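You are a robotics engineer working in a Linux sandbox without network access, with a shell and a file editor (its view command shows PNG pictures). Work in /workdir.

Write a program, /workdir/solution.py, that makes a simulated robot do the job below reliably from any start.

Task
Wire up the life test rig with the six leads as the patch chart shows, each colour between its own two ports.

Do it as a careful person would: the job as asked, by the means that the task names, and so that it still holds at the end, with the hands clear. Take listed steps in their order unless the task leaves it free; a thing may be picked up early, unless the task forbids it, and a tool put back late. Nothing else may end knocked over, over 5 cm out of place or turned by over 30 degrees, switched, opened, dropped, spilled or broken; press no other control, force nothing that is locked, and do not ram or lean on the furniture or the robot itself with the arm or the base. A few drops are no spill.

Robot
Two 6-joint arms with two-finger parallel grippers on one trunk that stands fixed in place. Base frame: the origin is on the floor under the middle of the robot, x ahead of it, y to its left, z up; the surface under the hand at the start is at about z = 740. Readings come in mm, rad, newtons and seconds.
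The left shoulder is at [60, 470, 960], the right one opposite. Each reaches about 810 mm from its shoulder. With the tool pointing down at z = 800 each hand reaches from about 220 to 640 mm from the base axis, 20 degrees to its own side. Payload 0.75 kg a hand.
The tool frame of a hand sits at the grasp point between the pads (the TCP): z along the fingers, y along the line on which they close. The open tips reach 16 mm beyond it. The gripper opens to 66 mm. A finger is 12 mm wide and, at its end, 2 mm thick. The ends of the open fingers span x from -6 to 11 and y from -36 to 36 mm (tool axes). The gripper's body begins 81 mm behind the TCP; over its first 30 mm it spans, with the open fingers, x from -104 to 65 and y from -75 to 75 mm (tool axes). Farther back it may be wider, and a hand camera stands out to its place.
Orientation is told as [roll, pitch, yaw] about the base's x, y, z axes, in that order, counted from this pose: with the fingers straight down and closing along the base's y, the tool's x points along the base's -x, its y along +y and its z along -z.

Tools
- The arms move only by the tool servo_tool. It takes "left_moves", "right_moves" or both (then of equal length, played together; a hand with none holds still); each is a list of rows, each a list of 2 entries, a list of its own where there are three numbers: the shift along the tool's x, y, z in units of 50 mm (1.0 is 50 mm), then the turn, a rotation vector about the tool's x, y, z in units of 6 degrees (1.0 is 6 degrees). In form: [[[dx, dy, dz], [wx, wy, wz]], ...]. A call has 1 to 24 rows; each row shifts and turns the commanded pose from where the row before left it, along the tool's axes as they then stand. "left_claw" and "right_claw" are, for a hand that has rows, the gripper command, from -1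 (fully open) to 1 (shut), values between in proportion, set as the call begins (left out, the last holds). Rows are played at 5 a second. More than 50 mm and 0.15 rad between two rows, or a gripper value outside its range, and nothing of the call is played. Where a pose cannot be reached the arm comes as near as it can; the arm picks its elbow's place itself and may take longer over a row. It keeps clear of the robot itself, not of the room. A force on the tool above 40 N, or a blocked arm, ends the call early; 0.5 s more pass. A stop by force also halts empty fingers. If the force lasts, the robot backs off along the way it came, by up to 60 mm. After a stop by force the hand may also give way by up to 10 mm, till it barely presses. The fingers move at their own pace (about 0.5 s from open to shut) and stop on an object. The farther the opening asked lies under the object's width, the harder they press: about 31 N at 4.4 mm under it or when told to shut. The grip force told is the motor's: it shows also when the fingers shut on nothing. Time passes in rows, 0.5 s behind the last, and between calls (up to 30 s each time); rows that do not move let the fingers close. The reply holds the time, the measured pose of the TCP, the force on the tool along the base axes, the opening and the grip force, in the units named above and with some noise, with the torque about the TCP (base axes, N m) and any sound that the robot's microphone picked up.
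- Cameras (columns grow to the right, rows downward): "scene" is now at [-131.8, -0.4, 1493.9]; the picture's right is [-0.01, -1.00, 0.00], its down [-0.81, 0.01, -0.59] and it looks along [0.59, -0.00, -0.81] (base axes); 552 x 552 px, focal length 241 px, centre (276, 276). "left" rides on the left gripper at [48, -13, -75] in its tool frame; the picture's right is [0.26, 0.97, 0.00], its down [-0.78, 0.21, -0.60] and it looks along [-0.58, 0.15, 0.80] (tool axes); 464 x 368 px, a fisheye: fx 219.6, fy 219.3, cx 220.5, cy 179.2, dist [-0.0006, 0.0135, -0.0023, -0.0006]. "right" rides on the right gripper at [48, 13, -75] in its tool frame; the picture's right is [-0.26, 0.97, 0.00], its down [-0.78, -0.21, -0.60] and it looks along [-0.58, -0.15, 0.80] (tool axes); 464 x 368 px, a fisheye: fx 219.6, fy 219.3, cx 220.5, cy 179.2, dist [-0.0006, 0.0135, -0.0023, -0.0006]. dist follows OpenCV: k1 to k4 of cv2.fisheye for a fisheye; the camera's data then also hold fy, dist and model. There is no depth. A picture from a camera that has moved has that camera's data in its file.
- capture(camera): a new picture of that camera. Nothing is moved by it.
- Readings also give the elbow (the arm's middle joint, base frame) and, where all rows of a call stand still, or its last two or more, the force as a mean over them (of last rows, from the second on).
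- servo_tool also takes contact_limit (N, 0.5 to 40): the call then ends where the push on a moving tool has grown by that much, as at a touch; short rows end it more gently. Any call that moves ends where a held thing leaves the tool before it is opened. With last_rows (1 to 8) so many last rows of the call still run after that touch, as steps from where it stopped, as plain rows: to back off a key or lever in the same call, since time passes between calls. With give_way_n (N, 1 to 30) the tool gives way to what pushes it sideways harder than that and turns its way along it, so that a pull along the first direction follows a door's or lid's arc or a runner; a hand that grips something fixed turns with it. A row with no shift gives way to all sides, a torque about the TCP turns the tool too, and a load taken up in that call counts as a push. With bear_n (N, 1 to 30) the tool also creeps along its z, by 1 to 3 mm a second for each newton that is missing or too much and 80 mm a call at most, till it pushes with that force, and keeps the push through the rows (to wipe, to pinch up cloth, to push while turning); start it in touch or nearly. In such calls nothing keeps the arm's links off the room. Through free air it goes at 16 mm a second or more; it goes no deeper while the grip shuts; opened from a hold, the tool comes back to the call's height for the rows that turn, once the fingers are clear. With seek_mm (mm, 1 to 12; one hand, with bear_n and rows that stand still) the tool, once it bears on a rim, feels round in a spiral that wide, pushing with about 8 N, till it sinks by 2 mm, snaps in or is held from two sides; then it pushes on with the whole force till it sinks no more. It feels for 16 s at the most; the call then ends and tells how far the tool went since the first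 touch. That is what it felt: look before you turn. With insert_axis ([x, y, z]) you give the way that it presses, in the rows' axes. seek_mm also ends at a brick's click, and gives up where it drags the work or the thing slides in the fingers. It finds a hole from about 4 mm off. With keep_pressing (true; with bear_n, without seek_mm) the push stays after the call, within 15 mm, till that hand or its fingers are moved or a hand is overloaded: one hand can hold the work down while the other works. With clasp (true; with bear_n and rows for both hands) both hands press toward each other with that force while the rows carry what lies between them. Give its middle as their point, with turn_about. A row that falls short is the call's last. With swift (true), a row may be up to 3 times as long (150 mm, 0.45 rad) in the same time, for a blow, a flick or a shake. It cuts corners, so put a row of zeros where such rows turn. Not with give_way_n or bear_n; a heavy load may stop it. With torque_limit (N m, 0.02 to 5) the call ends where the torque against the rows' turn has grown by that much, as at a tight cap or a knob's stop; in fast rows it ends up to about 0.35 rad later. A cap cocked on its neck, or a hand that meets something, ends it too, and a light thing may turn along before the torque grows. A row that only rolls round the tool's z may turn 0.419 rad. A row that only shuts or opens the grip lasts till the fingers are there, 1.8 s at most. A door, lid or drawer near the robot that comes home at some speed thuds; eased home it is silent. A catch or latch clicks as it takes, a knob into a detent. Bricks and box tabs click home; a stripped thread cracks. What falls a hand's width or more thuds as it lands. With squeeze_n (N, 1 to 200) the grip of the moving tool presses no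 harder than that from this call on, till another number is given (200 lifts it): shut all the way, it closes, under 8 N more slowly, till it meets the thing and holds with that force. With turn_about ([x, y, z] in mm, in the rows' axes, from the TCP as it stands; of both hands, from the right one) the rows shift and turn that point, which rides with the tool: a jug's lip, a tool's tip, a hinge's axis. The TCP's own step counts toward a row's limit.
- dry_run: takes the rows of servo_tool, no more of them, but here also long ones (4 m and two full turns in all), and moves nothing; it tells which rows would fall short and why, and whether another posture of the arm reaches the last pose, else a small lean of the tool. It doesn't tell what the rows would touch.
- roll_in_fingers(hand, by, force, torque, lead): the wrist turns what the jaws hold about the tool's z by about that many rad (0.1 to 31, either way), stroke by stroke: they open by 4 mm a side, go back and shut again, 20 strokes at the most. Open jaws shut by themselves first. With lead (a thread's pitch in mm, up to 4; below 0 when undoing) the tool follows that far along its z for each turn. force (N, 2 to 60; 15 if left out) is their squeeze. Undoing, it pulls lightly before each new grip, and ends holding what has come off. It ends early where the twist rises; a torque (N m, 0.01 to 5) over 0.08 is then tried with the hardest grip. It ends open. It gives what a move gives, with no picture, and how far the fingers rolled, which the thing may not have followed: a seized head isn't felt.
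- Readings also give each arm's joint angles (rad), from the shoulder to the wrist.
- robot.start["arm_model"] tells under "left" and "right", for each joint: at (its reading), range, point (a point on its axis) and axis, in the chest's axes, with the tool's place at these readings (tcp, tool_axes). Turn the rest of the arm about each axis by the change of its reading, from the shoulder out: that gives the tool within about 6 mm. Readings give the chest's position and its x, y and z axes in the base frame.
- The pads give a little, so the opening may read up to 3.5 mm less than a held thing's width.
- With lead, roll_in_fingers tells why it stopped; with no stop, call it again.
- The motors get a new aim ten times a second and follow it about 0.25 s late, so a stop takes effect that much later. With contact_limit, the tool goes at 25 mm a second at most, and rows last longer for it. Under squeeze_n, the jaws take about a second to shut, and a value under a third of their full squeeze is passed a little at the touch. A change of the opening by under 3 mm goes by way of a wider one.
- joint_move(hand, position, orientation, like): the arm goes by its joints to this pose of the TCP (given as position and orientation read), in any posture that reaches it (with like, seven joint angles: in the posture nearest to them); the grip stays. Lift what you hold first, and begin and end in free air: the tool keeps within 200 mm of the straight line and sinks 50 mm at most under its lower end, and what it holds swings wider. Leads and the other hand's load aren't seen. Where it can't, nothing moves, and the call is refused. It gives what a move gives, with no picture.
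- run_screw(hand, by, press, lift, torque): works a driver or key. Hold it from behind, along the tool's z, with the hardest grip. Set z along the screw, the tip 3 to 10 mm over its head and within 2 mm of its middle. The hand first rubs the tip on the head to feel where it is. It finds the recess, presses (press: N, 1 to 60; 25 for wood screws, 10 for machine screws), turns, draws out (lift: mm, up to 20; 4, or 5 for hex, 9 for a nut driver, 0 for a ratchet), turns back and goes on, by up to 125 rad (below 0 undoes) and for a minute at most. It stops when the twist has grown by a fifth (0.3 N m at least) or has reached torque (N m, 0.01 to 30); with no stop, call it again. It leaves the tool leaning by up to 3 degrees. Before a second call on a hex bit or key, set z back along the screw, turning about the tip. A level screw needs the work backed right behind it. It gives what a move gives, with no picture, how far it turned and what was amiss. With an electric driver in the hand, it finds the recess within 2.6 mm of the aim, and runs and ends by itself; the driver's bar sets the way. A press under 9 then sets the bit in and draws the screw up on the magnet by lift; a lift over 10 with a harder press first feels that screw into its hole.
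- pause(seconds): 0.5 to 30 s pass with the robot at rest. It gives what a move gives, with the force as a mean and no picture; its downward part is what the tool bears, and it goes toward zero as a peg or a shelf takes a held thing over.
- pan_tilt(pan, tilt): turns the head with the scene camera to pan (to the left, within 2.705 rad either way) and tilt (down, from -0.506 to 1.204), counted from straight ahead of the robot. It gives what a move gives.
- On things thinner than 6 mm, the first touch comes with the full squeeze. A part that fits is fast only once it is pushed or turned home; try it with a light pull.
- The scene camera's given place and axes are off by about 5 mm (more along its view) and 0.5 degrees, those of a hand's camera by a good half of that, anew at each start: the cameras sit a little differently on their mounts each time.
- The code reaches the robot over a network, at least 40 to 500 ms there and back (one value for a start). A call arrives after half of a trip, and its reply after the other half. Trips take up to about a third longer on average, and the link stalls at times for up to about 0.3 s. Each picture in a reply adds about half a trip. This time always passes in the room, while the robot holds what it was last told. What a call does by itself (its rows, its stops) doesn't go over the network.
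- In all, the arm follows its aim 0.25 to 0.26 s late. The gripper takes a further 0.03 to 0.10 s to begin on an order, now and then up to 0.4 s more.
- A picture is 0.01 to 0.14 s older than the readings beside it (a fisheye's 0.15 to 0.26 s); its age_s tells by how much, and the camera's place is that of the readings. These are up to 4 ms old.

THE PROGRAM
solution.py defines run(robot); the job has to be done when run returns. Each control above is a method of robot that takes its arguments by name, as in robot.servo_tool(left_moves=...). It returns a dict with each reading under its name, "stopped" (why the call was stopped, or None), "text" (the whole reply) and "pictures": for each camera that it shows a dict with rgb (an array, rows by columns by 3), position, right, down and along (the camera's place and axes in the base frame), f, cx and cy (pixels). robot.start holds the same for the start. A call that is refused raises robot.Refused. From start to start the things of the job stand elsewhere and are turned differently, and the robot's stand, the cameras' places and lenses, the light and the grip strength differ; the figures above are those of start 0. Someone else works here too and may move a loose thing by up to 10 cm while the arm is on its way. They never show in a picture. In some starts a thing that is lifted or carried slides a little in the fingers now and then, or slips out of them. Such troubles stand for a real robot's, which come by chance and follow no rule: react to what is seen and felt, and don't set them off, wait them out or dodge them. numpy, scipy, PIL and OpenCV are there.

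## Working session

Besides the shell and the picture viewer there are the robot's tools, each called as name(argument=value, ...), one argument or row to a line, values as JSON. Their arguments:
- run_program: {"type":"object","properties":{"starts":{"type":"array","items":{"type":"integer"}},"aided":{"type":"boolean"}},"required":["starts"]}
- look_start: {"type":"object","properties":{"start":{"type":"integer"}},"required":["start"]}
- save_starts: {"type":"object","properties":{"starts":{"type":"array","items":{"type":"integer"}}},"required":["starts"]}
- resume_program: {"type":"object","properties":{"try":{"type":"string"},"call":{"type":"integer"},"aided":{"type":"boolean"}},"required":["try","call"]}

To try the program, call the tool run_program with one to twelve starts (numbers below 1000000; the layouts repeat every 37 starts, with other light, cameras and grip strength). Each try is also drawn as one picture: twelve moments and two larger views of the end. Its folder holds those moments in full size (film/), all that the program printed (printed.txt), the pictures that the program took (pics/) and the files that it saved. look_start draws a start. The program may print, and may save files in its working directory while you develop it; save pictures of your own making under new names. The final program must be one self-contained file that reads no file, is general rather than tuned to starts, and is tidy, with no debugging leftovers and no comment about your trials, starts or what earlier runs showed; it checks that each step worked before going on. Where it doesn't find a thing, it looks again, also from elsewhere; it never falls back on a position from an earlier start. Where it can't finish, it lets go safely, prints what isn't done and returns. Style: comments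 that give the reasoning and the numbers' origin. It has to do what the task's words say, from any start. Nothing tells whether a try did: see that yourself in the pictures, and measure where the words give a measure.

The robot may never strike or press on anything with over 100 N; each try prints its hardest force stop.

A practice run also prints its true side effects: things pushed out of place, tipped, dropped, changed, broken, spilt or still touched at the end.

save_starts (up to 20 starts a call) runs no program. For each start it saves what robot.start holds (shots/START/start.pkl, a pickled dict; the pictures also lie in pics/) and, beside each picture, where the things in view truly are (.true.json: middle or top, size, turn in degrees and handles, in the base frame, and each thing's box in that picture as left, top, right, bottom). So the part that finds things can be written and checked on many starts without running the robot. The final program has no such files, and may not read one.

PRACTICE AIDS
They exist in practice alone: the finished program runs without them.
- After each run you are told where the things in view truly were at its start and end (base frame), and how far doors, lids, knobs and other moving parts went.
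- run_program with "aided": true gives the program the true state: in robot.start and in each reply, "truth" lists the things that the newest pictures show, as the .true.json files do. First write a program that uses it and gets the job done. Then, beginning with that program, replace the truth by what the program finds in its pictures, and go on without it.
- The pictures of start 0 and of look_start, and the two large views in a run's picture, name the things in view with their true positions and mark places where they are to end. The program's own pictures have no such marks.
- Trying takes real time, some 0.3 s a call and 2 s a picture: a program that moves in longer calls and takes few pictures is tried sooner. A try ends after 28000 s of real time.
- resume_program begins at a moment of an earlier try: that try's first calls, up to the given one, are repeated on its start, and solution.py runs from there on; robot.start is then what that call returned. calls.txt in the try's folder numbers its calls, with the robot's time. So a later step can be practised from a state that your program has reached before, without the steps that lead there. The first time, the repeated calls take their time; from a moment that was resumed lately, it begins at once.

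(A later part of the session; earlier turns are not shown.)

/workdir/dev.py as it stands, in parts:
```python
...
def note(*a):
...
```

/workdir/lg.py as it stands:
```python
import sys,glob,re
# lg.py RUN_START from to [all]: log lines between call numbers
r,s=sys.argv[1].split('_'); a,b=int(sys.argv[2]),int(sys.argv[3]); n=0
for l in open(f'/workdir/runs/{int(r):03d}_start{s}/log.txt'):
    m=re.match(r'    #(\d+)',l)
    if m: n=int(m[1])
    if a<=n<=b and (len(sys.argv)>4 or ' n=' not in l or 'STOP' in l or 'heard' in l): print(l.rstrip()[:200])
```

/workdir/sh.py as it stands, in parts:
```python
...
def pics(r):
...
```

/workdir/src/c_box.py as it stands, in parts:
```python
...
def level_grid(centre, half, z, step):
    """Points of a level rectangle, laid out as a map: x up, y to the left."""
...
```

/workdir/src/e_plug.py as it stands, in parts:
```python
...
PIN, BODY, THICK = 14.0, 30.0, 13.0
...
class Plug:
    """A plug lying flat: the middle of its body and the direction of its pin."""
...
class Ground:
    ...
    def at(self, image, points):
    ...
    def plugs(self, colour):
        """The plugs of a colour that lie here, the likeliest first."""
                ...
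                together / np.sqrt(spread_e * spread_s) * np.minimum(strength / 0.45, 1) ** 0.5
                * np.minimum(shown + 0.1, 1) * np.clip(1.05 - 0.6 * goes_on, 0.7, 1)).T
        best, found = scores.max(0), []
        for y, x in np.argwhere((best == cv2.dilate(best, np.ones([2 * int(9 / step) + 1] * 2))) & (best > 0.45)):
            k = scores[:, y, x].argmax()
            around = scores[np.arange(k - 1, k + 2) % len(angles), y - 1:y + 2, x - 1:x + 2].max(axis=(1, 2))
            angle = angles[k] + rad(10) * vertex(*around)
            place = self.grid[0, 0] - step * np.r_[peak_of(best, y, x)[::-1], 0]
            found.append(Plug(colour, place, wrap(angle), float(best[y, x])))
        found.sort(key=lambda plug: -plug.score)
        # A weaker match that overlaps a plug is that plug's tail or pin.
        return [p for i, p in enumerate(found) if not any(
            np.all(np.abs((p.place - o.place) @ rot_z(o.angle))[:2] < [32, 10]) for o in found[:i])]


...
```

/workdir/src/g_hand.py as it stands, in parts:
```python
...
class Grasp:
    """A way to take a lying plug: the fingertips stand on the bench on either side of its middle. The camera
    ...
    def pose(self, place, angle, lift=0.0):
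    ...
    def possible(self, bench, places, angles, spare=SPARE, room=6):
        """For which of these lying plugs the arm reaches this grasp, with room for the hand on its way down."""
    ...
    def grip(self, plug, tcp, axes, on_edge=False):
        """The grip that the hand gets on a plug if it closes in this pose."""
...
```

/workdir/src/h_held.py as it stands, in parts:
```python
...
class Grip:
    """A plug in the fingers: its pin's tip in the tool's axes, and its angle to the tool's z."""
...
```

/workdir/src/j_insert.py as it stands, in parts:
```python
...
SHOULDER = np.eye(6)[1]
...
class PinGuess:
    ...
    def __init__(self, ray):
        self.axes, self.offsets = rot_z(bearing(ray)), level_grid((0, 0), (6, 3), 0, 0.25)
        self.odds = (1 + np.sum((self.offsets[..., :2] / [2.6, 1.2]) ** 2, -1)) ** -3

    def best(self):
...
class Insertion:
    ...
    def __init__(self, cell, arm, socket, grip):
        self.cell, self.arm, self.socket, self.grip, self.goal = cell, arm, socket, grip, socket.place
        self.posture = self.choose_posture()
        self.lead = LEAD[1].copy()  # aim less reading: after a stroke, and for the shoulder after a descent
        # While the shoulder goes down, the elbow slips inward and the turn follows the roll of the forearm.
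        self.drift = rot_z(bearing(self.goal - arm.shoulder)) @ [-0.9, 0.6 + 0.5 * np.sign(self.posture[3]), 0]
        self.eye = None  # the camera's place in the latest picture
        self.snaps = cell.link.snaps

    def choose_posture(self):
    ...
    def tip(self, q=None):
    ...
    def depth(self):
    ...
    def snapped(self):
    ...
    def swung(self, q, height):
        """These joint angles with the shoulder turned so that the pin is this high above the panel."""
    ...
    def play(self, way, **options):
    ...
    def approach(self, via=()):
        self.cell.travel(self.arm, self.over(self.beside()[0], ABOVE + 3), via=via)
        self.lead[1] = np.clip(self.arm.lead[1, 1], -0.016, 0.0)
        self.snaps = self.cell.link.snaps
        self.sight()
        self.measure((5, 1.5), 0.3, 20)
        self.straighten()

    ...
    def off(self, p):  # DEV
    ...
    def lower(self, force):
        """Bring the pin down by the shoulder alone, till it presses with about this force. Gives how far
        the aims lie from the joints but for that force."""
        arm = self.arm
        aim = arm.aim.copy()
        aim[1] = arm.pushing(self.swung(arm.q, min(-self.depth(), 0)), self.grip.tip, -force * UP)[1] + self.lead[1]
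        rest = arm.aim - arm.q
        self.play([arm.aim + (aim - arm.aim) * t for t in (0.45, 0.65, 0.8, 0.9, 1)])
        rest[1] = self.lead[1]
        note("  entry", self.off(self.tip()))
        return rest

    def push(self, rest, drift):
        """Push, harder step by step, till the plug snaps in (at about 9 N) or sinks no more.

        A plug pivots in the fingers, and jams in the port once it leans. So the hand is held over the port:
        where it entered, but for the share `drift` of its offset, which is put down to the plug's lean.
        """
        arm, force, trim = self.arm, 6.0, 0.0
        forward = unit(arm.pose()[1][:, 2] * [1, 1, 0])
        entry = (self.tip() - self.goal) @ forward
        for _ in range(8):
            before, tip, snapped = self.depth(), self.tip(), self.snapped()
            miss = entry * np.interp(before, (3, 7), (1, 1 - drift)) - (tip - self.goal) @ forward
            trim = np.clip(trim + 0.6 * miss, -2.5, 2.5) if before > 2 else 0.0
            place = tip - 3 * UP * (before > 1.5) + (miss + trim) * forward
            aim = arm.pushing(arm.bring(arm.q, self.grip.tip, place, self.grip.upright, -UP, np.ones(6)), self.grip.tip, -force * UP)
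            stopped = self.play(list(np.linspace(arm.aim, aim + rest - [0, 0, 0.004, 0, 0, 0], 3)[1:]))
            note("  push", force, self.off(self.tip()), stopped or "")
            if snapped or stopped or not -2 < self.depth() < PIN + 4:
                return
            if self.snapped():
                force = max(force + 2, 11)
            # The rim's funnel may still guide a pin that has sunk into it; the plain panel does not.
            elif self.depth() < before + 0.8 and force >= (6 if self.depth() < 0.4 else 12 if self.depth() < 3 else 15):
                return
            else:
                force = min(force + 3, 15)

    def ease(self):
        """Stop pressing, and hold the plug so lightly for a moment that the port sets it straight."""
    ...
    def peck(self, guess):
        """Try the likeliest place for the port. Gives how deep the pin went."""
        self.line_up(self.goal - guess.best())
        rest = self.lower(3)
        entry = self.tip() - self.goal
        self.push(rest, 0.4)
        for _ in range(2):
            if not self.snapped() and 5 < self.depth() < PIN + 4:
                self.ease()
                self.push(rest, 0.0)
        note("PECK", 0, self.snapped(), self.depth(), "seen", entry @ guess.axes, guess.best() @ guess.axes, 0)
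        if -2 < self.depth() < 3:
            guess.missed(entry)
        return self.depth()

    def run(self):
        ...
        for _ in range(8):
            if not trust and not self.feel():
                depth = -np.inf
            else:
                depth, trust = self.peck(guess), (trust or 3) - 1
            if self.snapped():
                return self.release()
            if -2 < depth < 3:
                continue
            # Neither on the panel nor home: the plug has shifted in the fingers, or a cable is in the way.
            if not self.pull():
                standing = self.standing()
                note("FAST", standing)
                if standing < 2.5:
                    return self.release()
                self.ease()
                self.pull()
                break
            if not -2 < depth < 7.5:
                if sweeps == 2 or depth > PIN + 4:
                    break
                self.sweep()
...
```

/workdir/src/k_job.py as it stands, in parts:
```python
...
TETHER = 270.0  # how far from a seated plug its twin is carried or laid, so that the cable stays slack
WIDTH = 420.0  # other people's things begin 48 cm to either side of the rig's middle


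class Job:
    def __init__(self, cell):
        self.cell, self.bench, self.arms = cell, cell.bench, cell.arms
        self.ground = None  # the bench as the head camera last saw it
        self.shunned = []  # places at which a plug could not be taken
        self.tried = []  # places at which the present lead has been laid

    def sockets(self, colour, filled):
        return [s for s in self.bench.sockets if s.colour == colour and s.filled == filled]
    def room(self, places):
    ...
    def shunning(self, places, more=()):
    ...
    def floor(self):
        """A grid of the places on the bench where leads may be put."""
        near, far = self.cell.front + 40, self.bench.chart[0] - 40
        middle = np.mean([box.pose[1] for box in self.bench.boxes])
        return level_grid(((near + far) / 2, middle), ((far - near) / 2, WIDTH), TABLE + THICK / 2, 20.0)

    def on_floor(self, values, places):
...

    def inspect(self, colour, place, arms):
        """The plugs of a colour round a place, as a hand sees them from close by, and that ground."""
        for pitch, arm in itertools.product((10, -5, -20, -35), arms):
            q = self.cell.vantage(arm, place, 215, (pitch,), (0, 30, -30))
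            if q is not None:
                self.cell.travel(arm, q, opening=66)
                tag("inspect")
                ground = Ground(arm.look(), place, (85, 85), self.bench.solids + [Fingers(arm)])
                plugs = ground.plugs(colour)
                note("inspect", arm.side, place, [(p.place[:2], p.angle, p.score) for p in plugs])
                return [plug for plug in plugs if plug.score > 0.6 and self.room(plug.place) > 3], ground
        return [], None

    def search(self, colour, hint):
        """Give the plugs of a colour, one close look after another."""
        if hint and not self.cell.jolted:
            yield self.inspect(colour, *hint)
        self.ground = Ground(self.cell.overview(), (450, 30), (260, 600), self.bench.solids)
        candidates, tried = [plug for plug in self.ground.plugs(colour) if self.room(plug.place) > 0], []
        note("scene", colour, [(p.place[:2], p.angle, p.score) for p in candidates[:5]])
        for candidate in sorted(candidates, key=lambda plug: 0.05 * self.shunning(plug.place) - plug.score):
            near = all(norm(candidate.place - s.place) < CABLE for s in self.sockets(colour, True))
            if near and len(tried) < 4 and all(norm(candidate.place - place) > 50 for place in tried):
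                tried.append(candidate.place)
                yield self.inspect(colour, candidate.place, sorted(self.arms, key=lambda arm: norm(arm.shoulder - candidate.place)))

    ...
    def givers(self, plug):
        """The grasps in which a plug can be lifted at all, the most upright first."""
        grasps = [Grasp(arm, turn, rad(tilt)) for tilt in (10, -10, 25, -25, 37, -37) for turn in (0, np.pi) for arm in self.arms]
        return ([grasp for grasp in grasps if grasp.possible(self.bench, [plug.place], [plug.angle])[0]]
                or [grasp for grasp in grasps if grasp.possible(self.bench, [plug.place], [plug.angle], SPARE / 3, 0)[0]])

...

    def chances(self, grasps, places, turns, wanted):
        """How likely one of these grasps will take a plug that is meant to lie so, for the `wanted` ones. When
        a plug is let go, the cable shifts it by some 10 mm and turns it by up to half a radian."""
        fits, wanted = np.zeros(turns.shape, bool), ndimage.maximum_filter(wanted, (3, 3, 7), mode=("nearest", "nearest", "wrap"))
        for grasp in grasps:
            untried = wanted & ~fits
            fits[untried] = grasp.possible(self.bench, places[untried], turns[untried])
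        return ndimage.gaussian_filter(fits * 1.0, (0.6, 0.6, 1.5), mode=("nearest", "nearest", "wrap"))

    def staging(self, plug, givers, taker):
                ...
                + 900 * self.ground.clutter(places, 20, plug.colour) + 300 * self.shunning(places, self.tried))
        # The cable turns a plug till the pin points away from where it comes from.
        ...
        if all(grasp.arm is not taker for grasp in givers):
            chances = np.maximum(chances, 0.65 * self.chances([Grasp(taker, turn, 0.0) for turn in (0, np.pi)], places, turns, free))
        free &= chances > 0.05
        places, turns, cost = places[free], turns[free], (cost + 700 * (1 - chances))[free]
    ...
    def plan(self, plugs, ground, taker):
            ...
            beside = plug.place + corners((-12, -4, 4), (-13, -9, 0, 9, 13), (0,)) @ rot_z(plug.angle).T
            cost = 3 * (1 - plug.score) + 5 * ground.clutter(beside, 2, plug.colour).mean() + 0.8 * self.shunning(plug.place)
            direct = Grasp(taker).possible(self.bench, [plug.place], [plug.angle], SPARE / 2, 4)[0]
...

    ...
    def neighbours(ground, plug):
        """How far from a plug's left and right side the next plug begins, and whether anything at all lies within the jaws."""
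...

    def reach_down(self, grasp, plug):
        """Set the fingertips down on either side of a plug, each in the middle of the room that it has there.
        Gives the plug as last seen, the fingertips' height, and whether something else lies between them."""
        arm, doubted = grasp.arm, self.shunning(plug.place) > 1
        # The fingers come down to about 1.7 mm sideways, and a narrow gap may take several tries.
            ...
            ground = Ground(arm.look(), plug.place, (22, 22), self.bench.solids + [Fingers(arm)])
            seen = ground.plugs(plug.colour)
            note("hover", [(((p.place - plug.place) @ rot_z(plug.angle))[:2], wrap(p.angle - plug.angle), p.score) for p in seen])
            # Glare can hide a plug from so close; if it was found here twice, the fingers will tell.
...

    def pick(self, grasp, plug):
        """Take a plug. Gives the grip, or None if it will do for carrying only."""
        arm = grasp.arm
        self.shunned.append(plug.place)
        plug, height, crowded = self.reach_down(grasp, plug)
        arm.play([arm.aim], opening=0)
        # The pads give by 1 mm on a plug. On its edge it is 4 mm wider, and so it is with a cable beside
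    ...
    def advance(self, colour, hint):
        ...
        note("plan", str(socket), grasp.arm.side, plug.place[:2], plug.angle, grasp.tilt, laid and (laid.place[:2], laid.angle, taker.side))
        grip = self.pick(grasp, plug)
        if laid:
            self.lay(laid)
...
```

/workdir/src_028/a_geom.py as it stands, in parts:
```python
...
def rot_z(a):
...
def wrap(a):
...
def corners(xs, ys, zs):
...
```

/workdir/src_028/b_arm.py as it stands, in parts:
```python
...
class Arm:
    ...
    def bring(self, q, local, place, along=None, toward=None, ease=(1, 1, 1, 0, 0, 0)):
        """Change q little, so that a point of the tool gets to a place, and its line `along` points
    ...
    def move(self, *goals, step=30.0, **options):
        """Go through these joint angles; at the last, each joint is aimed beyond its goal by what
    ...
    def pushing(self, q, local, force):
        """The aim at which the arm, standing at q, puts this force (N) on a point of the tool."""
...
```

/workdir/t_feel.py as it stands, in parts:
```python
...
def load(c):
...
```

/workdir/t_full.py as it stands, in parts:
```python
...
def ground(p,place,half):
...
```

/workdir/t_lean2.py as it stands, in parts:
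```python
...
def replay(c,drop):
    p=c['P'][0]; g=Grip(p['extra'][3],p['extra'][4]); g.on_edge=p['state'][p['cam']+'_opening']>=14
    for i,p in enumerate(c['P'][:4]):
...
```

```bash
cd /workdir && time (python t_lean2.py 0 & python t_lean2.py 1; wait); cat > t_lean3.py <<'E'
import pickle,numpy as np
np.set_printoptions(precision=1,suppress=True,linewidth=200)
R={**pickle.load(open('lean0.pkl','rb')),**pickle.load(open('lean1.pkl','rb'))}; E=pickle.load(open('episodes.pkl','rb'))
A=np.array(list(R.values())); med=np.median(A,0)
for n,a in zip(R,A):
    e=np.abs(a[:,3]-a[:,4]); e=e[~np.isnan(e)]; d=np.linalg.norm(a[:,:2]-med[:,:2],axis=1)
    print(n,'tilt err',np.percentile(e,[50,75,90,97,100]),(e>6).sum(),'px from median',np.percentile(d,[50,90,97,100]),(d>1.5).sum())
print(list(R))
for i,c in enumerate(E):
    d=np.linalg.norm(A[:,i,:2]-med[i,:2],axis=1)
    if d.max()>1.5 or np.nanmax(np.r_[0,np.abs(A[:,i,3]-A[:,i,4])])>7: print(c['r'],c['ks'][:4],c['P'][0]['extra'][0],'true',A[0,i,4],'est',A[:,i,3].round(),'d',A[:,i,1]-med[i,1])
E
python t_lean3.py
```

```text
[]
[]Traceback (most recent call last):
  File "/workdir/t_lean2.py", line 26, in <module>
    g,p=replay(c,V[n][2]); t=truth(p); d=p['pose'][1]@g.frame(g.lean)[0]
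        ~~~~~~^^^^^^^^^^^
  File "/workdir/t_lean2.py", line 17, in replay
    g.measure(*[((5,3.5),.45,14),((5,1.5),.3,20),((3,1),.15,20),((3,1),.15,20)][i])
    ~~~~~~~~~^^^^^^^^^^^^^^^^^^^^^^^^^^^^^^^^^^^^^^^^^^^^^^^^^^^^^^^^^^^^^^^^^^^^^^
  File "/workdir/src/h_held.py", line 44, in measure
    ways = self.frame(self.lean)[:2] if ways is None else ways
           ~~~~~~~~~~^^^^^^^^^^^
  File "/workdir/src/h_held.py", line 32, in frame
    return np.array([rot_y(lean)[:, 2], [0, 1, 0], rot_y(lean)[:, 0]])
                     ~~~~~^^^^^^
  File "/workdir/src/a_geom.py", line 26, in rot_y
    return np.array([[np.cos(a), 0, np.sin(a)], [0, 1, 0], [-np.sin(a), 0, np.cos(a)]])
           ~~~~~~~~^^^^^^^^^^^^^^^^^^^^^^^^^^^^^^^^^^^^^^^^^^^^^^^^^^^^^^^^^^^^^^^^^^^^
ValueError: setting an array element with a sequence. The requested array has an inhomogeneous shape after 2 dimensions. The detected shape was (3, 3) + inhomogeneous part.
Traceback (most recent call last):
  File "/workdir/t_lean2.py", line 26, in <module>
    g,p=replay(c,V[n][2]); t=truth(p); d=p['pose'][1]@g.frame(g.lean)[0]
        ~~~~~~^^^^^^^^^^^
  File "/workdir/t_lean2.py", line 17, in replay
    g.measure(*[((5,3.5),.45,14),((5,1.5),.3,20),((3,1),.15,20),((3,1),.15,20)][i])
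    ~~~~~~~~~^^^^^^^^^^^^^^^^^^^^^^^^^^^^^^^^^^^^^^^^^^^^^^^^^^^^^^^^^^^^^^^^^^^^^^
  File "/workdir/src/h_held.py", line 44, in measure
    ways = self.frame(self.lean)[:2] if ways is None else ways
           ~~~~~~~~~~^^^^^^^^^^^
  File "/workdir/src/h_held.py", line 32, in frame
    return np.array([rot_y(lean)[:, 2], [0, 1, 0], rot_y(lean)[:, 0]])
                     ~~~~~^^^^^^
  File "/workdir/src/a_geom.py", line 26, in rot_y
    return np.array([[np.cos(a), 0, np.sin(a)], [0, 1, 0], [-np.sin(a), 0, np.cos(a)]])
           ~~~~~~~~^^^^^^^^^^^^^^^^^^^^^^^^^^^^^^^^^^^^^^^^^^^^^^^^^^^^^^^^^^^^^^^^^^^^
ValueError: setting an array element with a sequence. The requested array has an inhomogeneous shape after 2 dimensions. The detected shape was (3, 3) + inhomogeneous part.

real	0m1.480s
user	0m2.277s
sys	0m0.551s
Traceback (most recent call last):
  File "/workdir/t_lean3.py", line 3, in <module>
    R={**pickle.load(open('lean0.pkl','rb')),**pickle.load(open('lean1.pkl','rb'))}; E=pickle.load(open('episodes.pkl','rb'))
                     ~~~~^^^^^^^^^^^^^^^^^^
FileNotFoundError: [Errno 2] No such file or directory: 'lean0.pkl'
```

```bash
cd /workdir && python - <<'E'
s=open('t_lean2.py').read()
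s=s.replace("g=Grip(p['extra'][3],p['extra'][4]);","a=p['extra'][4]; g=Grip(p['extra'][3],np.arctan2(a[0],a[2]) if np.ndim(a) else a);")
open('t_lean2.py','w').write(s)
E
time (python t_lean2.py 0 & python t_lean2.py 1; wait); python t_lean3.py
```

```text
Still running in the background as job /tmp/bash_jobs.1000/a673026701e5 (pid 9038).
```

```bash
cd /workdir && python lg.py 31_41 590 627 all; python - <<'E'
from sh import pics
P=pics('31_41')
last=None
for k in range(117,len(P)):
    T=[(t['centre'],t['tilt']) for t in P[k]['truth'] or [] if t['name']=='blue plug' and t['centre'][0]>480 and t['centre'][2]>800]
    if T and T!=last: print(k,T); last=T
E
```

```text
    #590 [946.9] r n=1 (491 -127 866) F (0.00 2.00 4.0) op 11.90
    #591 pic 118 right blue
sight goal (0.12 1.00 -1.15) tip (28.2 0.05 28.4) 0.04 5.24 off (1.66 21.9 26.3)
  miss (-4.8 5.4) 26.31
    #592 [949.5] r n=6 (495 -129 856) F (6.0 6.0 -2.00) op 11.80
  miss (0.55 4.4) 16.12
    #593 [951.4] r n=6 (495 -133 853) F (4.0 4.0 -2.00) op 11.80
  miss (0.21 0.78) 13.88
    #594 [953.1] r n=5 (492 -135 841) F (-0.00 0.00 5.0) op 11.80
  entry (0.74 12.8 1.35)
    #595 [953.9] r n=1 (492 -135 841) F (0.00 1.00 7.0) op 11.80
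    #596 pic 119 right blue
sight goal (-0.86 1.45 -0.38) tip (28.9 0.28 28.1) 0.07 5.13 off (1.13 12.5 0.21)
FEEL 0.46
sight goal (-0.86 1.45 -0.38) tip (28.7 0.21 28.6) 0.07 5.16 off (1.55 12.4 0.06)
  miss (0.86 12.0) -0.00
    #597 [957.1] r n=8 (496 -144 856) F (5.0 6.0 -1.00) op 11.80
  miss (1.27 -0.58) 14.68
    #598 [959.0] r n=6 (494 -142 856) F (6.0 6.0 -3.0) op 11.80
  miss (0.18 1.72) 15.28
    #599 [960.8] r n=6 (494 -146 854) F (5.0 6.0 -2.00) op 11.80
  miss (0.23 -1.65) 13.47
    #600 [962.7] r n=6 (492 -143 854) F (7.0 6.0 -2.00) op 11.80
  miss (-1.62 1.17) 13.48
    #601 [964.5] r n=6 (494 -144 856) F (6.0 5.0 -2.00) op 11.80
  miss (0.03 -0.08) 14.79
    #602 [966.3] r n=5 (490 -148 842) F (-4.0 -7.0 4.0) op 11.80
  entry (-1.64 -1.23 0.71)
    #603 [967.4] r n=2 (486 -149 840) F (-0.00 -2.00 7.0) op 11.80
  push 6.00 (-2.76 -1.82 -0.31)
    #604 [968.4] r n=2 (485 -149 840) F (-4.0 -6.0 8.0) op 11.80
  push 9.00 (-2.82 -1.94 -0.60)
    #605 [969.5] r n=2 (485 -149 840) F (1.00 3.0 13.0) op 11.80
  push 12.00 (-2.75 -1.90 -0.68)
PECK 0 False 0.68 seen (-1.51 -1.40 0.71) (0.00 0.00 0.00) 0
  miss (-3.6 -2.23) -0.68
    #606 [971.6] r n=7 (489 -144 853) F (5.0 6.0 -3.0) op 11.80
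  miss (-1.52 1.37) 12.31
    #607 [973.5] r n=6 (492 -145 854) F (7.0 6.0 -4.0) op 11.80
  miss (0.98 0.18) 13.82
    #608 [975.1] r n=5 (490 -146 843) F (2.00 -0.00 4.0) op 11.80
  entry (1.34 1.95 2.69)
    #609 [976.2] r n=2 (488 -147 841) F (1.00 3.0 4.0) op 11.80
  push 6.00 (-0.21 0.19 0.15)
    #610 [977.3] r n=2 (488 -147 838) F (3.0 1.00 6.0) op 11.80
  push 9.00 (-0.22 0.36 -2.48)
    #611 [978.3] r n=2 (488 -146 832) F (-3.0 -1.00 12.0) op 11.90
  push 12.00 (-0.54 0.66 -8.7)
    #612 [979.4] r n=2 (488 -146 829) F (-8.0 -6.0 20.0) op 11.80
  push 15.00 (-0.38 0.70 -12.0)
    #613 [980.5] r n=2 (488 -146 827) F (-10.0 -8.0 22.0) op 11.90  [heard: snap]
  push 15 (-0.45 1.28 -13.5)
    #614 [981.5] r n=2 (488 -146 827) F (-13.0 -12.0 27.0) op 11.90
  push 17 (-0.38 1.35 -13.6)
PECK 0 True 13.56 seen (1.29 1.98 2.69) (-0.25 -0.00 0.00) 0
    #615 [982.6] r n=2 (488 -145 829) F (-5.0 -5.0 -1.00) op 11.90
    #616 [983.4] r n=1 (488 -146 829) F (-5.0 -3.0 -4.0) op 11.90
    #617 pic 120 right blue
sight goal (-0.92 1.91 -0.11) tip (28.3 0.06 28.4) 0.07 4.23 off (-0.32 0.52 -11.4)
standing 2.44
    #618 [985.1] r n=1 (488 -145 830) F (-1.00 -3.0 -4.0) op 21.80
    #619 [986.8] r n=5 (458 -139 881) F (8.0 10.0 -7.0) op 21.80
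== blue
    #620 [992.4] r n=24 (383 -355 889) F (1.00 2.00 4.0) op 65.90
    #621 [993.2] r n=1 (383 -356 888) F (1.00 1.00 6.0) op 65.90
    #622 pic 121 right inspect
inspect right (353 -359 746) []
    #623 [996.3] r n=8 (282 -490 1027) F (9.0 0.00 3.0) op 65.90
    #624 pic 122 scene
scene blue [[(407 -299) -2.50 0.85]]
    #625 [1000.3] r n=11 (438 -293 885) F (2.00 -0.00 5.0) op 65.90
    #626 [1001.2] r n=1 (438 -293 884) F (2.00 0.00 6.0) op 65.90
    #627 pic 123 right inspect
inspect right (407 -299 746) [[(403 -299) -2.42 0.94] [(469 -234) 0.86 0.53]]
staging 11.51
plan blue lead in sample B right (403 -299) -2.42 0.17 [(373 -379) -2.09 right]
118 [([497.0, -122.0, 852.0], 6)]
119 [([497.0, -130.0, 827.0], 7)]
120 [([494.0, -142.0, 816.0], 3)]
121 [([493.0, -143.0, 816.0], 1)]
```

```bash
cd /workdir && python - <<'E'
from sh import pics
import glob,collections
for d in sorted(glob.glob('runs/028_*')+glob.glob('runs/031_*')):
    P=pics(d); last={}
    for p in P:
        for t in p['truth'] or []:
            if t['name'].endswith('plug') and t['tilt']<20 and p['cam']=='scene' and t['centre'][2]<830: last[t['name'],round(t['centre'][0]/80)]=(t['centre'][2],t['tilt'])
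    print(d[5:],sorted(last.values()))
E
grep -h standing runs/031*/log.txt | awk '{print $2}' | sort -n | tr '\n' ' '; grep -h "heard" runs/0{28,31}*/log.txt | sed 's/.*heard/heard/' | sort | uniq -c
```

```text
028_start37 [(798.0, 0), (798.0, 1), (813.0, 0), (813.0, 0), (813.0, 0)]
028_start38 [(798.0, 0), (798.0, 0), (798.0, 0), (798.0, 0), (798.0, 1), (813.0, 0), (813.0, 0), (813.0, 0), (813.0, 0), (813.0, 1)]
028_start39 [(798.0, 0), (798.0, 0), (798.0, 0), (799.0, 0), (813.0, 0), (813.0, 0), (813.0, 0), (813.0, 0), (813.0, 1), (814.0, 2)]
028_start40 [(798.0, 0), (805.0, 1), (813.0, 0), (813.0, 0), (813.0, 1), (814.0, 0)]
028_start41 [(798.0, 0), (798.0, 1), (813.0, 0), (813.0, 0), (813.0, 0), (813.0, 1)]
028_start42 [(798.0, 0), (798.0, 1), (813.0, 0), (813.0, 0), (813.0, 0), (813.0, 0)]
028_start43 [(798.0, 0), (798.0, 0), (798.0, 0), (813.0, 0), (813.0, 0), (813.0, 0), (813.0, 0), (813.0, 0), (813.0, 0)]
028_start44 [(798.0, 0), (798.0, 1), (813.0, 0), (813.0, 0)]
028_start45 [(798.0, 0), (798.0, 0), (798.0, 0), (798.0, 0), (813.0, 0), (813.0, 0), (813.0, 0), (813.0, 0)]
028_start46 [(798.0, 0), (798.0, 0), (798.0, 0), (798.0, 1), (813.0, 0), (813.0, 0), (813.0, 0), (813.0, 0), (813.0, 1), (813.0, 1)]
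028_start47 [(798.0, 1), (798.0, 1), (813.0, 0), (813.0, 0), (813.0, 0), (813.0, 1)]
028_start48 [(694.0, 9), (798.0, 0), (813.0, 0)]
031_start39 [(798.0, 0), (798.0, 0), (798.0, 0), (799.0, 0), (801.0, 1), (805.0, 8), (807.0, 9), (811.0, 14), (813.0, 0), (813.0, 0), (813.0, 0), (813.0, 0), (813.0, 0), (813.0, 1), (817.0, 9), (817.0, 13), (819.0, 10), (820.0, 5), (821.0, 1), (821.0, 11), (821.0, 12), (824.0, 3)]
031_start41 [(798.0, 0), (798.0, 0), (798.0, 1), (799.0, 0), (813.0, 0), (813.0, 0), (813.0, 0), (813.0, 0), (813.0, 1), (816.0, 1), (819.0, 2), (824.0, 12), (827.0, 4), (828.0, 7), (828.0, 15), (829.0, 19)]
031_start44 [(798.0, 0), (798.0, 1), (804.0, 16), (807.0, 18), (809.0, 9), (813.0, 0), (813.0, 1), (813.0, 1), (818.0, 9), (821.0, 6), (821.0, 7), (821.0, 10), (823.0, 9), (824.0, 6), (826.0, 2), (828.0, 5)]
031_start45 [(798.0, 0), (798.0, 0), (798.0, 0), (798.0, 0), (798.0, 0), (813.0, 0), (813.0, 0), (813.0, 0), (813.0, 0), (813.0, 0), (814.0, 0), (817.0, 7), (820.0, 5), (820.0, 9), (823.0, 10), (825.0, 8), (828.0, 17)]
-1.56 -1.47 -1.16 -0.92 -0.69 -0.53 -0.51 -0.36 -0.34 -0.32 -0.30 -0.28 -0.22 -0.17 -0.16 -0.15 -0.13 -0.11 -0.10 -0.06 -0.01 -0.01 -0.00 0.05 0.06 0.10 0.10 0.12 0.14 0.17 0.19 0.24 0.24 0.26 0.38 0.43 0.47 0.61 0.65 0.70 0.75 1.86 2.44     145 heard: snap]
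      1 heard: thud]
```

```bash
cd /workdir && python rep.py 28 40; python - <<'E'
from sh import pics
P=pics('28_40')
last=None
for k in range(len(P)):
    T=[(t['name'],t['centre'],t['tilt']) for t in P[k]['truth'] or [] if t['name'].endswith('plug') and 803<t['centre'][2]<808 and t['tilt']<20]
    if T and T!=last: print(k,T,P[k]['job']); last=T
E
```

```text
40: |#37 bla bNEG Rstage |#57 bla bNEG Lstage |#78 bla bNEG L ok |#110 bla cCOM Lstage |#128 bla cCOM L ok |#161 whi c1 Rstage |#181 whi c1 R x6 x2 ok |#250 whi sC Rstage |#268 whi sC R ok |#298 yel c2 Lstage |#319 yel c2 R x2 x2 x2 x2 x2 x2 !!#384 the plug does not go in!! lay |#396 yel c2 R x2 ok |#436 yel sA R x-1 x-1 x-1 x-3 sw sw sw x-1 x-0 !!#522 the plug does not go in!! lay |#533 yel sA R x5 sw sw sw x11 !!#608 the plug does not go in!! lay |#619 yel sA R x13 STOP#661 STOP#662 STOP#663 FAST |#671 blu c3 Lstage |#696 blu c3 R !!#711 the panel is not where it was!! lay |#753 blu c3 R !!#770 the panel is not where it was!! lay |#812 blu c3 R ok |#851 blu sB Rstage !!#862 something lies under the fingers!! |#867 blu sB Rstage |#886 blu sB R !!#894 something lies under the fingers!! |#900 blu sB R !!#907 something lies under the fingers!! |#913 red bPOS Rstage !!#920 something lies under the fingers!! |#925 red bPOS Rstage CAP END 7 t 1602.20 cpu 174.41
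92 [('yellow plug', [417.0, 55.0, 805.0], 0)] yellow lead in sample A
137 [('yellow plug', [417.0, 55.0, 805.0], 1)] blue lead in sample B
```

```bash
cd /workdir && grep -n -B22 -A4 "standing 1.86" runs/031_start39/log.txt | cut -c1-170; cat /tmp/bash_jobs.1000/a673026701e5/stdout
```

```text
1102-  miss (-0.58 -1.35) 14.40
1103-    #691 [1113.9] l n=6 (352 118 840) F (2.00 -6.0 -0.00) op 11.90  
1104-  miss (0.59 0.92) 14.30
1105-    #692 [1115.7] l n=6 (351 116 840) F (2.00 -7.0 -1.00) op 11.90  
1106-  miss (-0.01 -0.77) 14.02
1107-    #693 [1117.4] l n=5 (350 122 827) F (1.00 -2.00 4.0) op 11.90  
1108-  entry (0.36 -0.07 1.17)
1109-    #694 [1118.4] l n=2 (352 122 822) F (5.0 -9.0 -1.00) op 11.90  
1110-  push 6.00 (0.77 0.45 -3.7) 
1111-    #695 [1119.5] l n=2 (352 122 820) F (1.00 0.00 11.0) op 11.90  
1112-  push 9.00 (0.52 0.48 -6.0) 
1113-    #696 [1120.5] l n=2 (352 122 819) F (1.00 0.00 16.0) op 11.90  
1114-  push 12.00 (0.74 0.44 -7.5) 
1115-    #697 [1121.7] l n=2 (352 122 815) F (4.0 -7.0 12.0) op 11.90  [heard: snap]
1116-  push 15.00 (0.62 0.24 -11.5) 
1117-    #698 [1122.7] l n=2 (352 122 814) F (-0.00 -0.00 22.0) op 11.90  
1118-  push 17.00 (0.93 0.29 -11.9) 
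1119-PECK 0 True 11.89 seen (0.36 -0.09 1.17) (0.00 0.00 0.00) 0
1120-    #699 [1123.6] l n=1 (352 122 814) F (-0.00 -3.0 -5.0) op 11.90  
1121-    #700 [1124.4] l n=1 (352 122 814) F (1.00 -3.0 -7.0) op 11.90  
1122-    #701 pic 142 left red
1123-sight goal (0.48 -0.92 0.10) tip (27.9 -2.22 29.0) -0.02 4.29 off (0.65 0.35 -12.5)
1124:standing 1.86
1125-    #702 [1126.2] l n=1 (353 123 816) F (1.00 -3.0 -3.0) op 22.00  
1126-    #703 [1127.8] l n=5 (322 127 863) F (6.0 -10.0 -7.0) op 22.00  
1127-== green
1128-    #704 [1133.4] l n=24 (282 464 1017) F (-0.00 -1.00 -8.0) op 22.00  
```

```bash
cd /workdir && cp -r src src_031 && python - <<'E'
def sub(f,a,b,n=1):
    s=open(f).read(); assert s.count(a)==n,(f,a,s.count(a)); open(f,'w').write(s.replace(a,b))
f='src/e_plug.py'
sub(f,'''            found.append(Plug(colour, place, wrap(angle), float(best[y, x])))
        found.sort(key=lambda plug: -plug.score)
''','''            # A cable has a plug's colour and length, but leaves most of its width bare.
            body = place + corners(np.arange(-12, 13, 2), np.arange(-5, 6), (0,)) @ rot_z(angle).T
            filled = np.percentile(np.r_[self.at(evidence, body)[self.at(self.seen * 1.0, body) > 0.9], 0], 25)
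            found.append(Plug(colour, place, wrap(angle), float(best[y, x] * min(0.65 + 1.2 * filled, 1))))
        found.sort(key=lambda plug: -plug.score)
''')
f='src/k_job.py'
sub(f,'''WIDTH = 420.0  # other people's things begin 48 cm to either side of the rig's middle
''','''WIDTH = 490.0  # so far to either side of the rig's middle the leads lie; other people's things lie beyond
TILTS = np.radians([10, -10, 25, -25, 37, -37])  # for grasps that only carry a plug
''')
sub(f,'''        self.tried = []  # places at which the present lead has been laid
''','''        self.tried = []  # places at which the present lead has been laid
        self.middle = np.mean([box.pose[1] for box in self.bench.boxes])
''')
sub(f,'''        middle = np.mean([box.pose[1] for box in self.bench.boxes])
        return level_grid(((near + far) / 2, middle), ((far - near) / 2, WIDTH), TABLE + THICK / 2, 20.0)
''','''        return level_grid(((near + far) / 2, self.middle), ((far - near) / 2, WIDTH - 70), TABLE + THICK / 2, 20.0)
''')
sub(f,'''    def inspect(self, colour, place, arms):
''','''    def credit(self, plug):
        """How surely a match is a plug. A lone plug scores over 0.8 from close by and one in a heap over 0.6,
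        but other people's parts score up to 0.7."""
        return plug.score - 0.2 * (abs(plug.place[1] - self.middle) > WIDTH) - (self.room(plug.place) < 0)

    def inspect(self, colour, place, arms):
''')
sub(f,"if plug.score > 0.6 and self.room(plug.place) > 3], ground","if self.credit(plug) > 0.6], ground")
sub(f,"candidates, tried = [plug for plug in self.ground.plugs(colour) if self.room(plug.place) > 0], []","candidates, tried = [plug for plug in self.ground.plugs(colour) if self.credit(plug) > 0], []")
sub(f,"0.05 * self.shunning(plug.place) - plug.score)","0.05 * self.shunning(plug.place) - self.credit(plug))")
sub(f,"grasps = [Grasp(arm, turn, rad(tilt)) for tilt in (10, -10, 25, -25, 37, -37) for turn in (0, np.pi) for arm in self.arms]","grasps = [Grasp(arm, turn, tilt) for tilt in TILTS for turn in (0, np.pi) for arm in self.arms]")
sub(f,'''        a plug is let go, the cable shifts it by some 10 mm and turns it by up to half a radian."""''','''        a plug is let go, the cable shifts it by some 6 mm and turns it by a third of a radian."""''')
sub(f,'''grasp.possible(self.bench, places[untried], turns[untried])
        return ndimage.gaussian_filter(fits * 1.0, (0.6, 0.6, 1.5), mode=("nearest", "nearest", "wrap"))''','''grasp.possible(self.bench, places[untried], turns[untried], SPARE / 2, 4)
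        return ndimage.gaussian_filter(fits * 1.0, np.multiply((0.45, 0.45, 1.2), caution), mode=("nearest", "nearest", "wrap"))''')
sub(f,"def chances(self, grasps, places, turns, wanted):","def chances(self, grasps, places, turns, wanted, caution=1.5):")
sub(f,'''            chances = np.maximum(chances, 0.65 * self.chances([Grasp(taker, turn, 0.0) for turn in (0, np.pi)], places, turns, free))
''','''            lifts = [Grasp(taker, turn, tilt) for tilt in TILTS for turn in (0, np.pi)]
            chances = np.maximum(chances, 0.65 * self.chances(lifts, places, turns, free, 1))
''')
sub(f,'''    def reach_down(self, grasp, plug):
        """Set the fingertips down on either side of a plug, each in the middle of the room that it has there.
        Gives the plug as last seen, the fingertips' height, and whether something else lies between them."""
''','''    def reach_down(self, grasp, plug, earlier):
        """Set the fingertips down on either side of a plug, each in the middle of the room that it has there;
        where a finger hides that room, the gaps seen `earlier` count. Gives the plug as last seen, the
        fingertips' height, and whether something else lies between them."""
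''')
sub(f,"            seen = ground.plugs(plug.colour)\n","            seen = [match for match in ground.plugs(plug.colour) if match.score > 0.52]\n")
sub(f,'''> 0.25:
                continue
            gaps, crowded = self.neighbours(ground, plug)
            left, right = np.clip(gaps / 2 - 0.7, 0.3, (JAWS - THICK) / 2)
            note("gaps", gaps, crowded)
''','''> 0.25:
                earlier = np.inf
                continue
            gaps, crowded = self.neighbours(ground, plug)
            left, right = np.clip(np.where(np.isinf(gaps), earlier, gaps) / 2 - 0.7, 0.3, (JAWS - THICK) / 2)
            note("gaps", gaps, earlier, crowded)
''')
sub(f,'''    def pick(self, grasp, plug):
        """Take a plug. Gives the grip, or None if it will do for carrying only."""''','''    def pick(self, grasp, plug, ground):
        """Take a plug that was seen on this ground. Gives the grip, or None if it will do for carrying only."""''')
sub(f,"self.reach_down(grasp, plug)\n","self.reach_down(grasp, plug, self.neighbours(ground, plug)[0])\n")
sub(f,"grip = self.pick(grasp, plug)\n","grip = self.pick(grasp, plug, ground)\n")
sub(f,"cost = 3 * (1 - plug.score) +","cost = 3 * (1 - self.credit(plug)) +")

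f='src/j_insert.py'
sub(f,'''        self.odds = (1 + np.sum((self.offsets[..., :2] / [2.6, 1.2]) ** 2, -1)) ** -3''','''        self.odds = (1 + np.sum((self.offsets[..., :2] / [2.4, 1.6]) ** 2, -1)) ** -3''')
sub(f,"level_grid((0, 0), (6, 3), 0, 0.25)","level_grid((0, 0), (6, 4), 0, 0.25)")
sub(f,'''        self.eye = None  # the camera's place in the latest picture
''','''        self.eye = None  # the camera's place in the latest picture
        self.idle = None  # aim less reading at which the lowered pin would just not press
''')
sub(f,'''        """Bring the pin down by the shoulder alone, till it presses with about this force. Gives how far
        the aims lie from the joints but for that force."""
        arm = self.arm
        aim = arm.aim.copy()
        aim[1] = arm.pushing(self.swung(arm.q, min(-self.depth(), 0)), self.grip.tip, -force * UP)[1] + self.lead[1]
        rest = arm.aim - arm.q
        self.play([arm.aim + (aim - arm.aim) * t for t in (0.45, 0.65, 0.8, 0.9, 1)])
        rest[1] = self.lead[1]
        note("  entry", self.off(self.tip()))
        return rest

    def push(self, rest, drift):
''','''        """Bring the pin down by the shoulder alone, till it presses with about this force. If it comes to rest
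        above the panel, friction may hold back more than was thought; that is borne out if it then goes on."""
        arm, lead, steps = self.arm, self.lead[1], (0.45, 0.65, 0.8, 0.9, 1)
        self.idle = arm.aim - arm.q
        for _ in range(3):
            before = self.depth()
            goal = arm.pushing(self.swung(arm.q, min(-before, 0)), self.grip.tip, -force * UP)[1] + lead
            self.play([arm.aim + SHOULDER * (goal - arm.aim[1]) * t for t in steps])
            note("  entry", self.off(self.tip()), lead * 1000)
            if self.depth() < before + 0.7:
                break
            self.lead[1] = lead
            if self.depth() > -0.8:
                break
            lead, steps = min((arm.aim - arm.q)[1], lead + 0.015), (0.7, 1)
        self.idle[1] = self.lead[1]

    def push(self, drift, force=6.0):
''')
sub(f,"arm, force, trim = self.arm, 6.0, 0.0","arm, trim = self.arm, 0.0")
sub(f,'''            before, tip, snapped = self.depth(), self.tip(), self.snapped()
            miss = entry * np.interp(before, (3, 7), (1, 1 - drift)) - (tip - self.goal) @ forward
            trim = np.clip(trim + 0.6 * miss, -2.5, 2.5) if before > 2 else 0.0
            place = tip - 3 * UP * (before > 1.5) + (miss + trim) * forward
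            aim = arm.pushing(arm.bring(arm.q, self.grip.tip, place, self.grip.upright, -UP, np.ones(6)), self.grip.tip, -force * UP)
            stopped = self.play(list(np.linspace(arm.aim, aim + rest - [0, 0, 0.004, 0, 0, 0], 3)[1:]))
''','''            before, q, snapped = self.depth(), arm.q, self.snapped()
            # Till the port has caught the pin, steering would only slide it over the panel.
            if before > 1.5:
                miss = entry * np.interp(before, (3, 7), (1, 1 - drift)) - (self.tip() - self.goal) @ forward
                trim = np.clip(trim + 0.6 * miss, -2.5, 2.5)
                q = arm.bring(q, self.grip.tip, self.tip() - 3 * UP + (miss + trim) * forward, self.grip.upright, -UP, np.ones(6))
            aim = arm.pushing(q, self.grip.tip, -force * UP) + self.idle - [0, 0, 0.004, 0, 0, 0]
            stopped = self.play(list(np.linspace(arm.aim, aim, 3)[1:]))
''')
sub(f,'''        rest = self.lower(3)
        entry = self.tip() - self.goal
        self.push(rest, 0.4)
''','''        self.lower(3)
        entry = self.tip() - self.goal
        self.push(0.4)
''')
sub(f,"self.push(rest, 0.0)","self.push(0.0)")
sub(f,'''        arm = self.arm
        self.socket.filled = True
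        self.play([arm.rest()])
        note("standing", self.standing())  # DEV
        arm.play([arm.aim], opening=22)
        self.cell.held = None
        # The fingers leave along themselves, so that they slide out from under the cable.
        tcp, axes = arm.pose()
        arm.move(arm.bring(arm.q, np.zeros(3), tcp - 40 * axes[:, 2] + 15 * UP), step=15)
''','''        """See the plug home, which the snap may come 3 mm short of, and let go of it."""
        arm = self.arm
        self.socket.filled, self.cell.held = True, None
        try:
            for force in (17, 21):
                self.play([arm.rest()])
                standing = self.standing()
                note("standing", standing)
                if standing < 1.3:
                    break
                self.ease()
                self.push(0.0, force)
        finally:
            arm.play([arm.rest()] * 2, opening=22)
            # The fingers leave along themselves, so that they slide out from under the cable.
            tcp, axes = arm.pose()
            arm.move(arm.bring(arm.q, np.zeros(3), tcp - 40 * axes[:, 2] + 15 * UP), step=15)
''')
E
cat /tmp/bash_jobs.1000/a673026701e5/stdout
```

```text
(no output)
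```

```bash
cd /workdir && python - <<'E'
def sub(f,a,b,n=1):
    s=open(f).read(); assert s.count(a)==n,(f,a,s.count(a)); open(f,'w').write(s.replace(a,b))
f='src/j_insert.py'
sub(f,'''        self.idle = None  # aim less reading at which the lowered pin would just not press
''','''        self.idle = LEAD[1].copy()  # aim less reading at which the lowered pin would just not press
''')
sub(f,"self.lead[1] = np.clip(self.arm.lead[1, 1], -0.016, 0.0)","self.lead[1] = self.idle[1] = np.clip(self.arm.lead[1, 1], -0.016, 0.0)")
sub(f,'''        arm, lead, steps = self.arm, self.lead[1], (0.45, 0.65, 0.8, 0.9, 1)
        self.idle = arm.aim - arm.q
''','''        arm, lead, steps = self.arm, self.idle[1], (0.45, 0.65, 0.8, 0.9, 1)
        self.idle = np.where(SHOULDER, lead, arm.aim - arm.q)
''')
sub(f,"            self.lead[1] = lead\n","            self.idle[1] = lead\n")
sub(f,'''min((arm.aim - arm.q)[1], lead + 0.015), (0.7, 1)
        self.idle[1] = self.lead[1]
''','''min((arm.aim - arm.q)[1], lead + 0.012, 0.02), (0.7, 1)
''')
E
cat t_smoke2.py; cat /tmp/bash_jobs.1000/a673026701e5/stdout
```

```text
# runs every branch of Insertion.run on the kinematic stand-in, with random outcomes
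from fake import *
from sh import pics,dec
import dev,random,collections
C=collections.Counter()
class LL:
    def say(s,*a): C[a[0]]+=1
    def keep(s): pass
dev.L=LL()
s=39; P=[p for p in pics('30_39') if p['tag']=='black']
for k in range(25):
    random.seed(k)
    cell=cell_from(sorted(glob.glob(f'runs/030_start{s}/state*.pkl'),key=lambda f:int(f.split('state')[-1][:-4]))[0],s-37); job=Job(cell)
    (socket,taker),*later=job.course('black'); grasp=Grasp(taker); plug=Plug(None,np.zeros(3),0.,1.); grip=grasp.grip(plug,*grasp.pose(plug.place,0.))
    taker.play([taker.aim],opening=0); cell.held=grasp
    ins=Insertion(cell,taker,socket,grip)
    def sight():
        v=taker.view(dec(P[0])) ; tcp,axes=taker.pose(); p0=P[0]; pos,ax=p0['view']; t0,a0=p0['pose']
        v=View(dec(p0),tcp+axes@((pos-t0)@a0),axes@a0.T@ax); ins.eye=v.position; grip.take(v,tcp,axes)
        ins.goal=socket.place+UP*random.choice([0,0,0,0,-4,4,8])
    ins.sight=sight
    d0=ins.depth
    ins.depth=lambda: np.float64(min(d0(),floor[0]))
    floor=[0]; lo=ins.lower
    def lower(f): floor[0]=random.choice([0,0,0,0,-4,5,9,13]); return lo(f)
    ins.lower=lower; ins.snapped=lambda:random.random()<0.01
    if k%3==0: ins.pull=lambda:False
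    try: ins.approach(); ins.run(); C['ok']+=1
    except Trouble as e: C[str(e)]+=1
print(C)
[]
```

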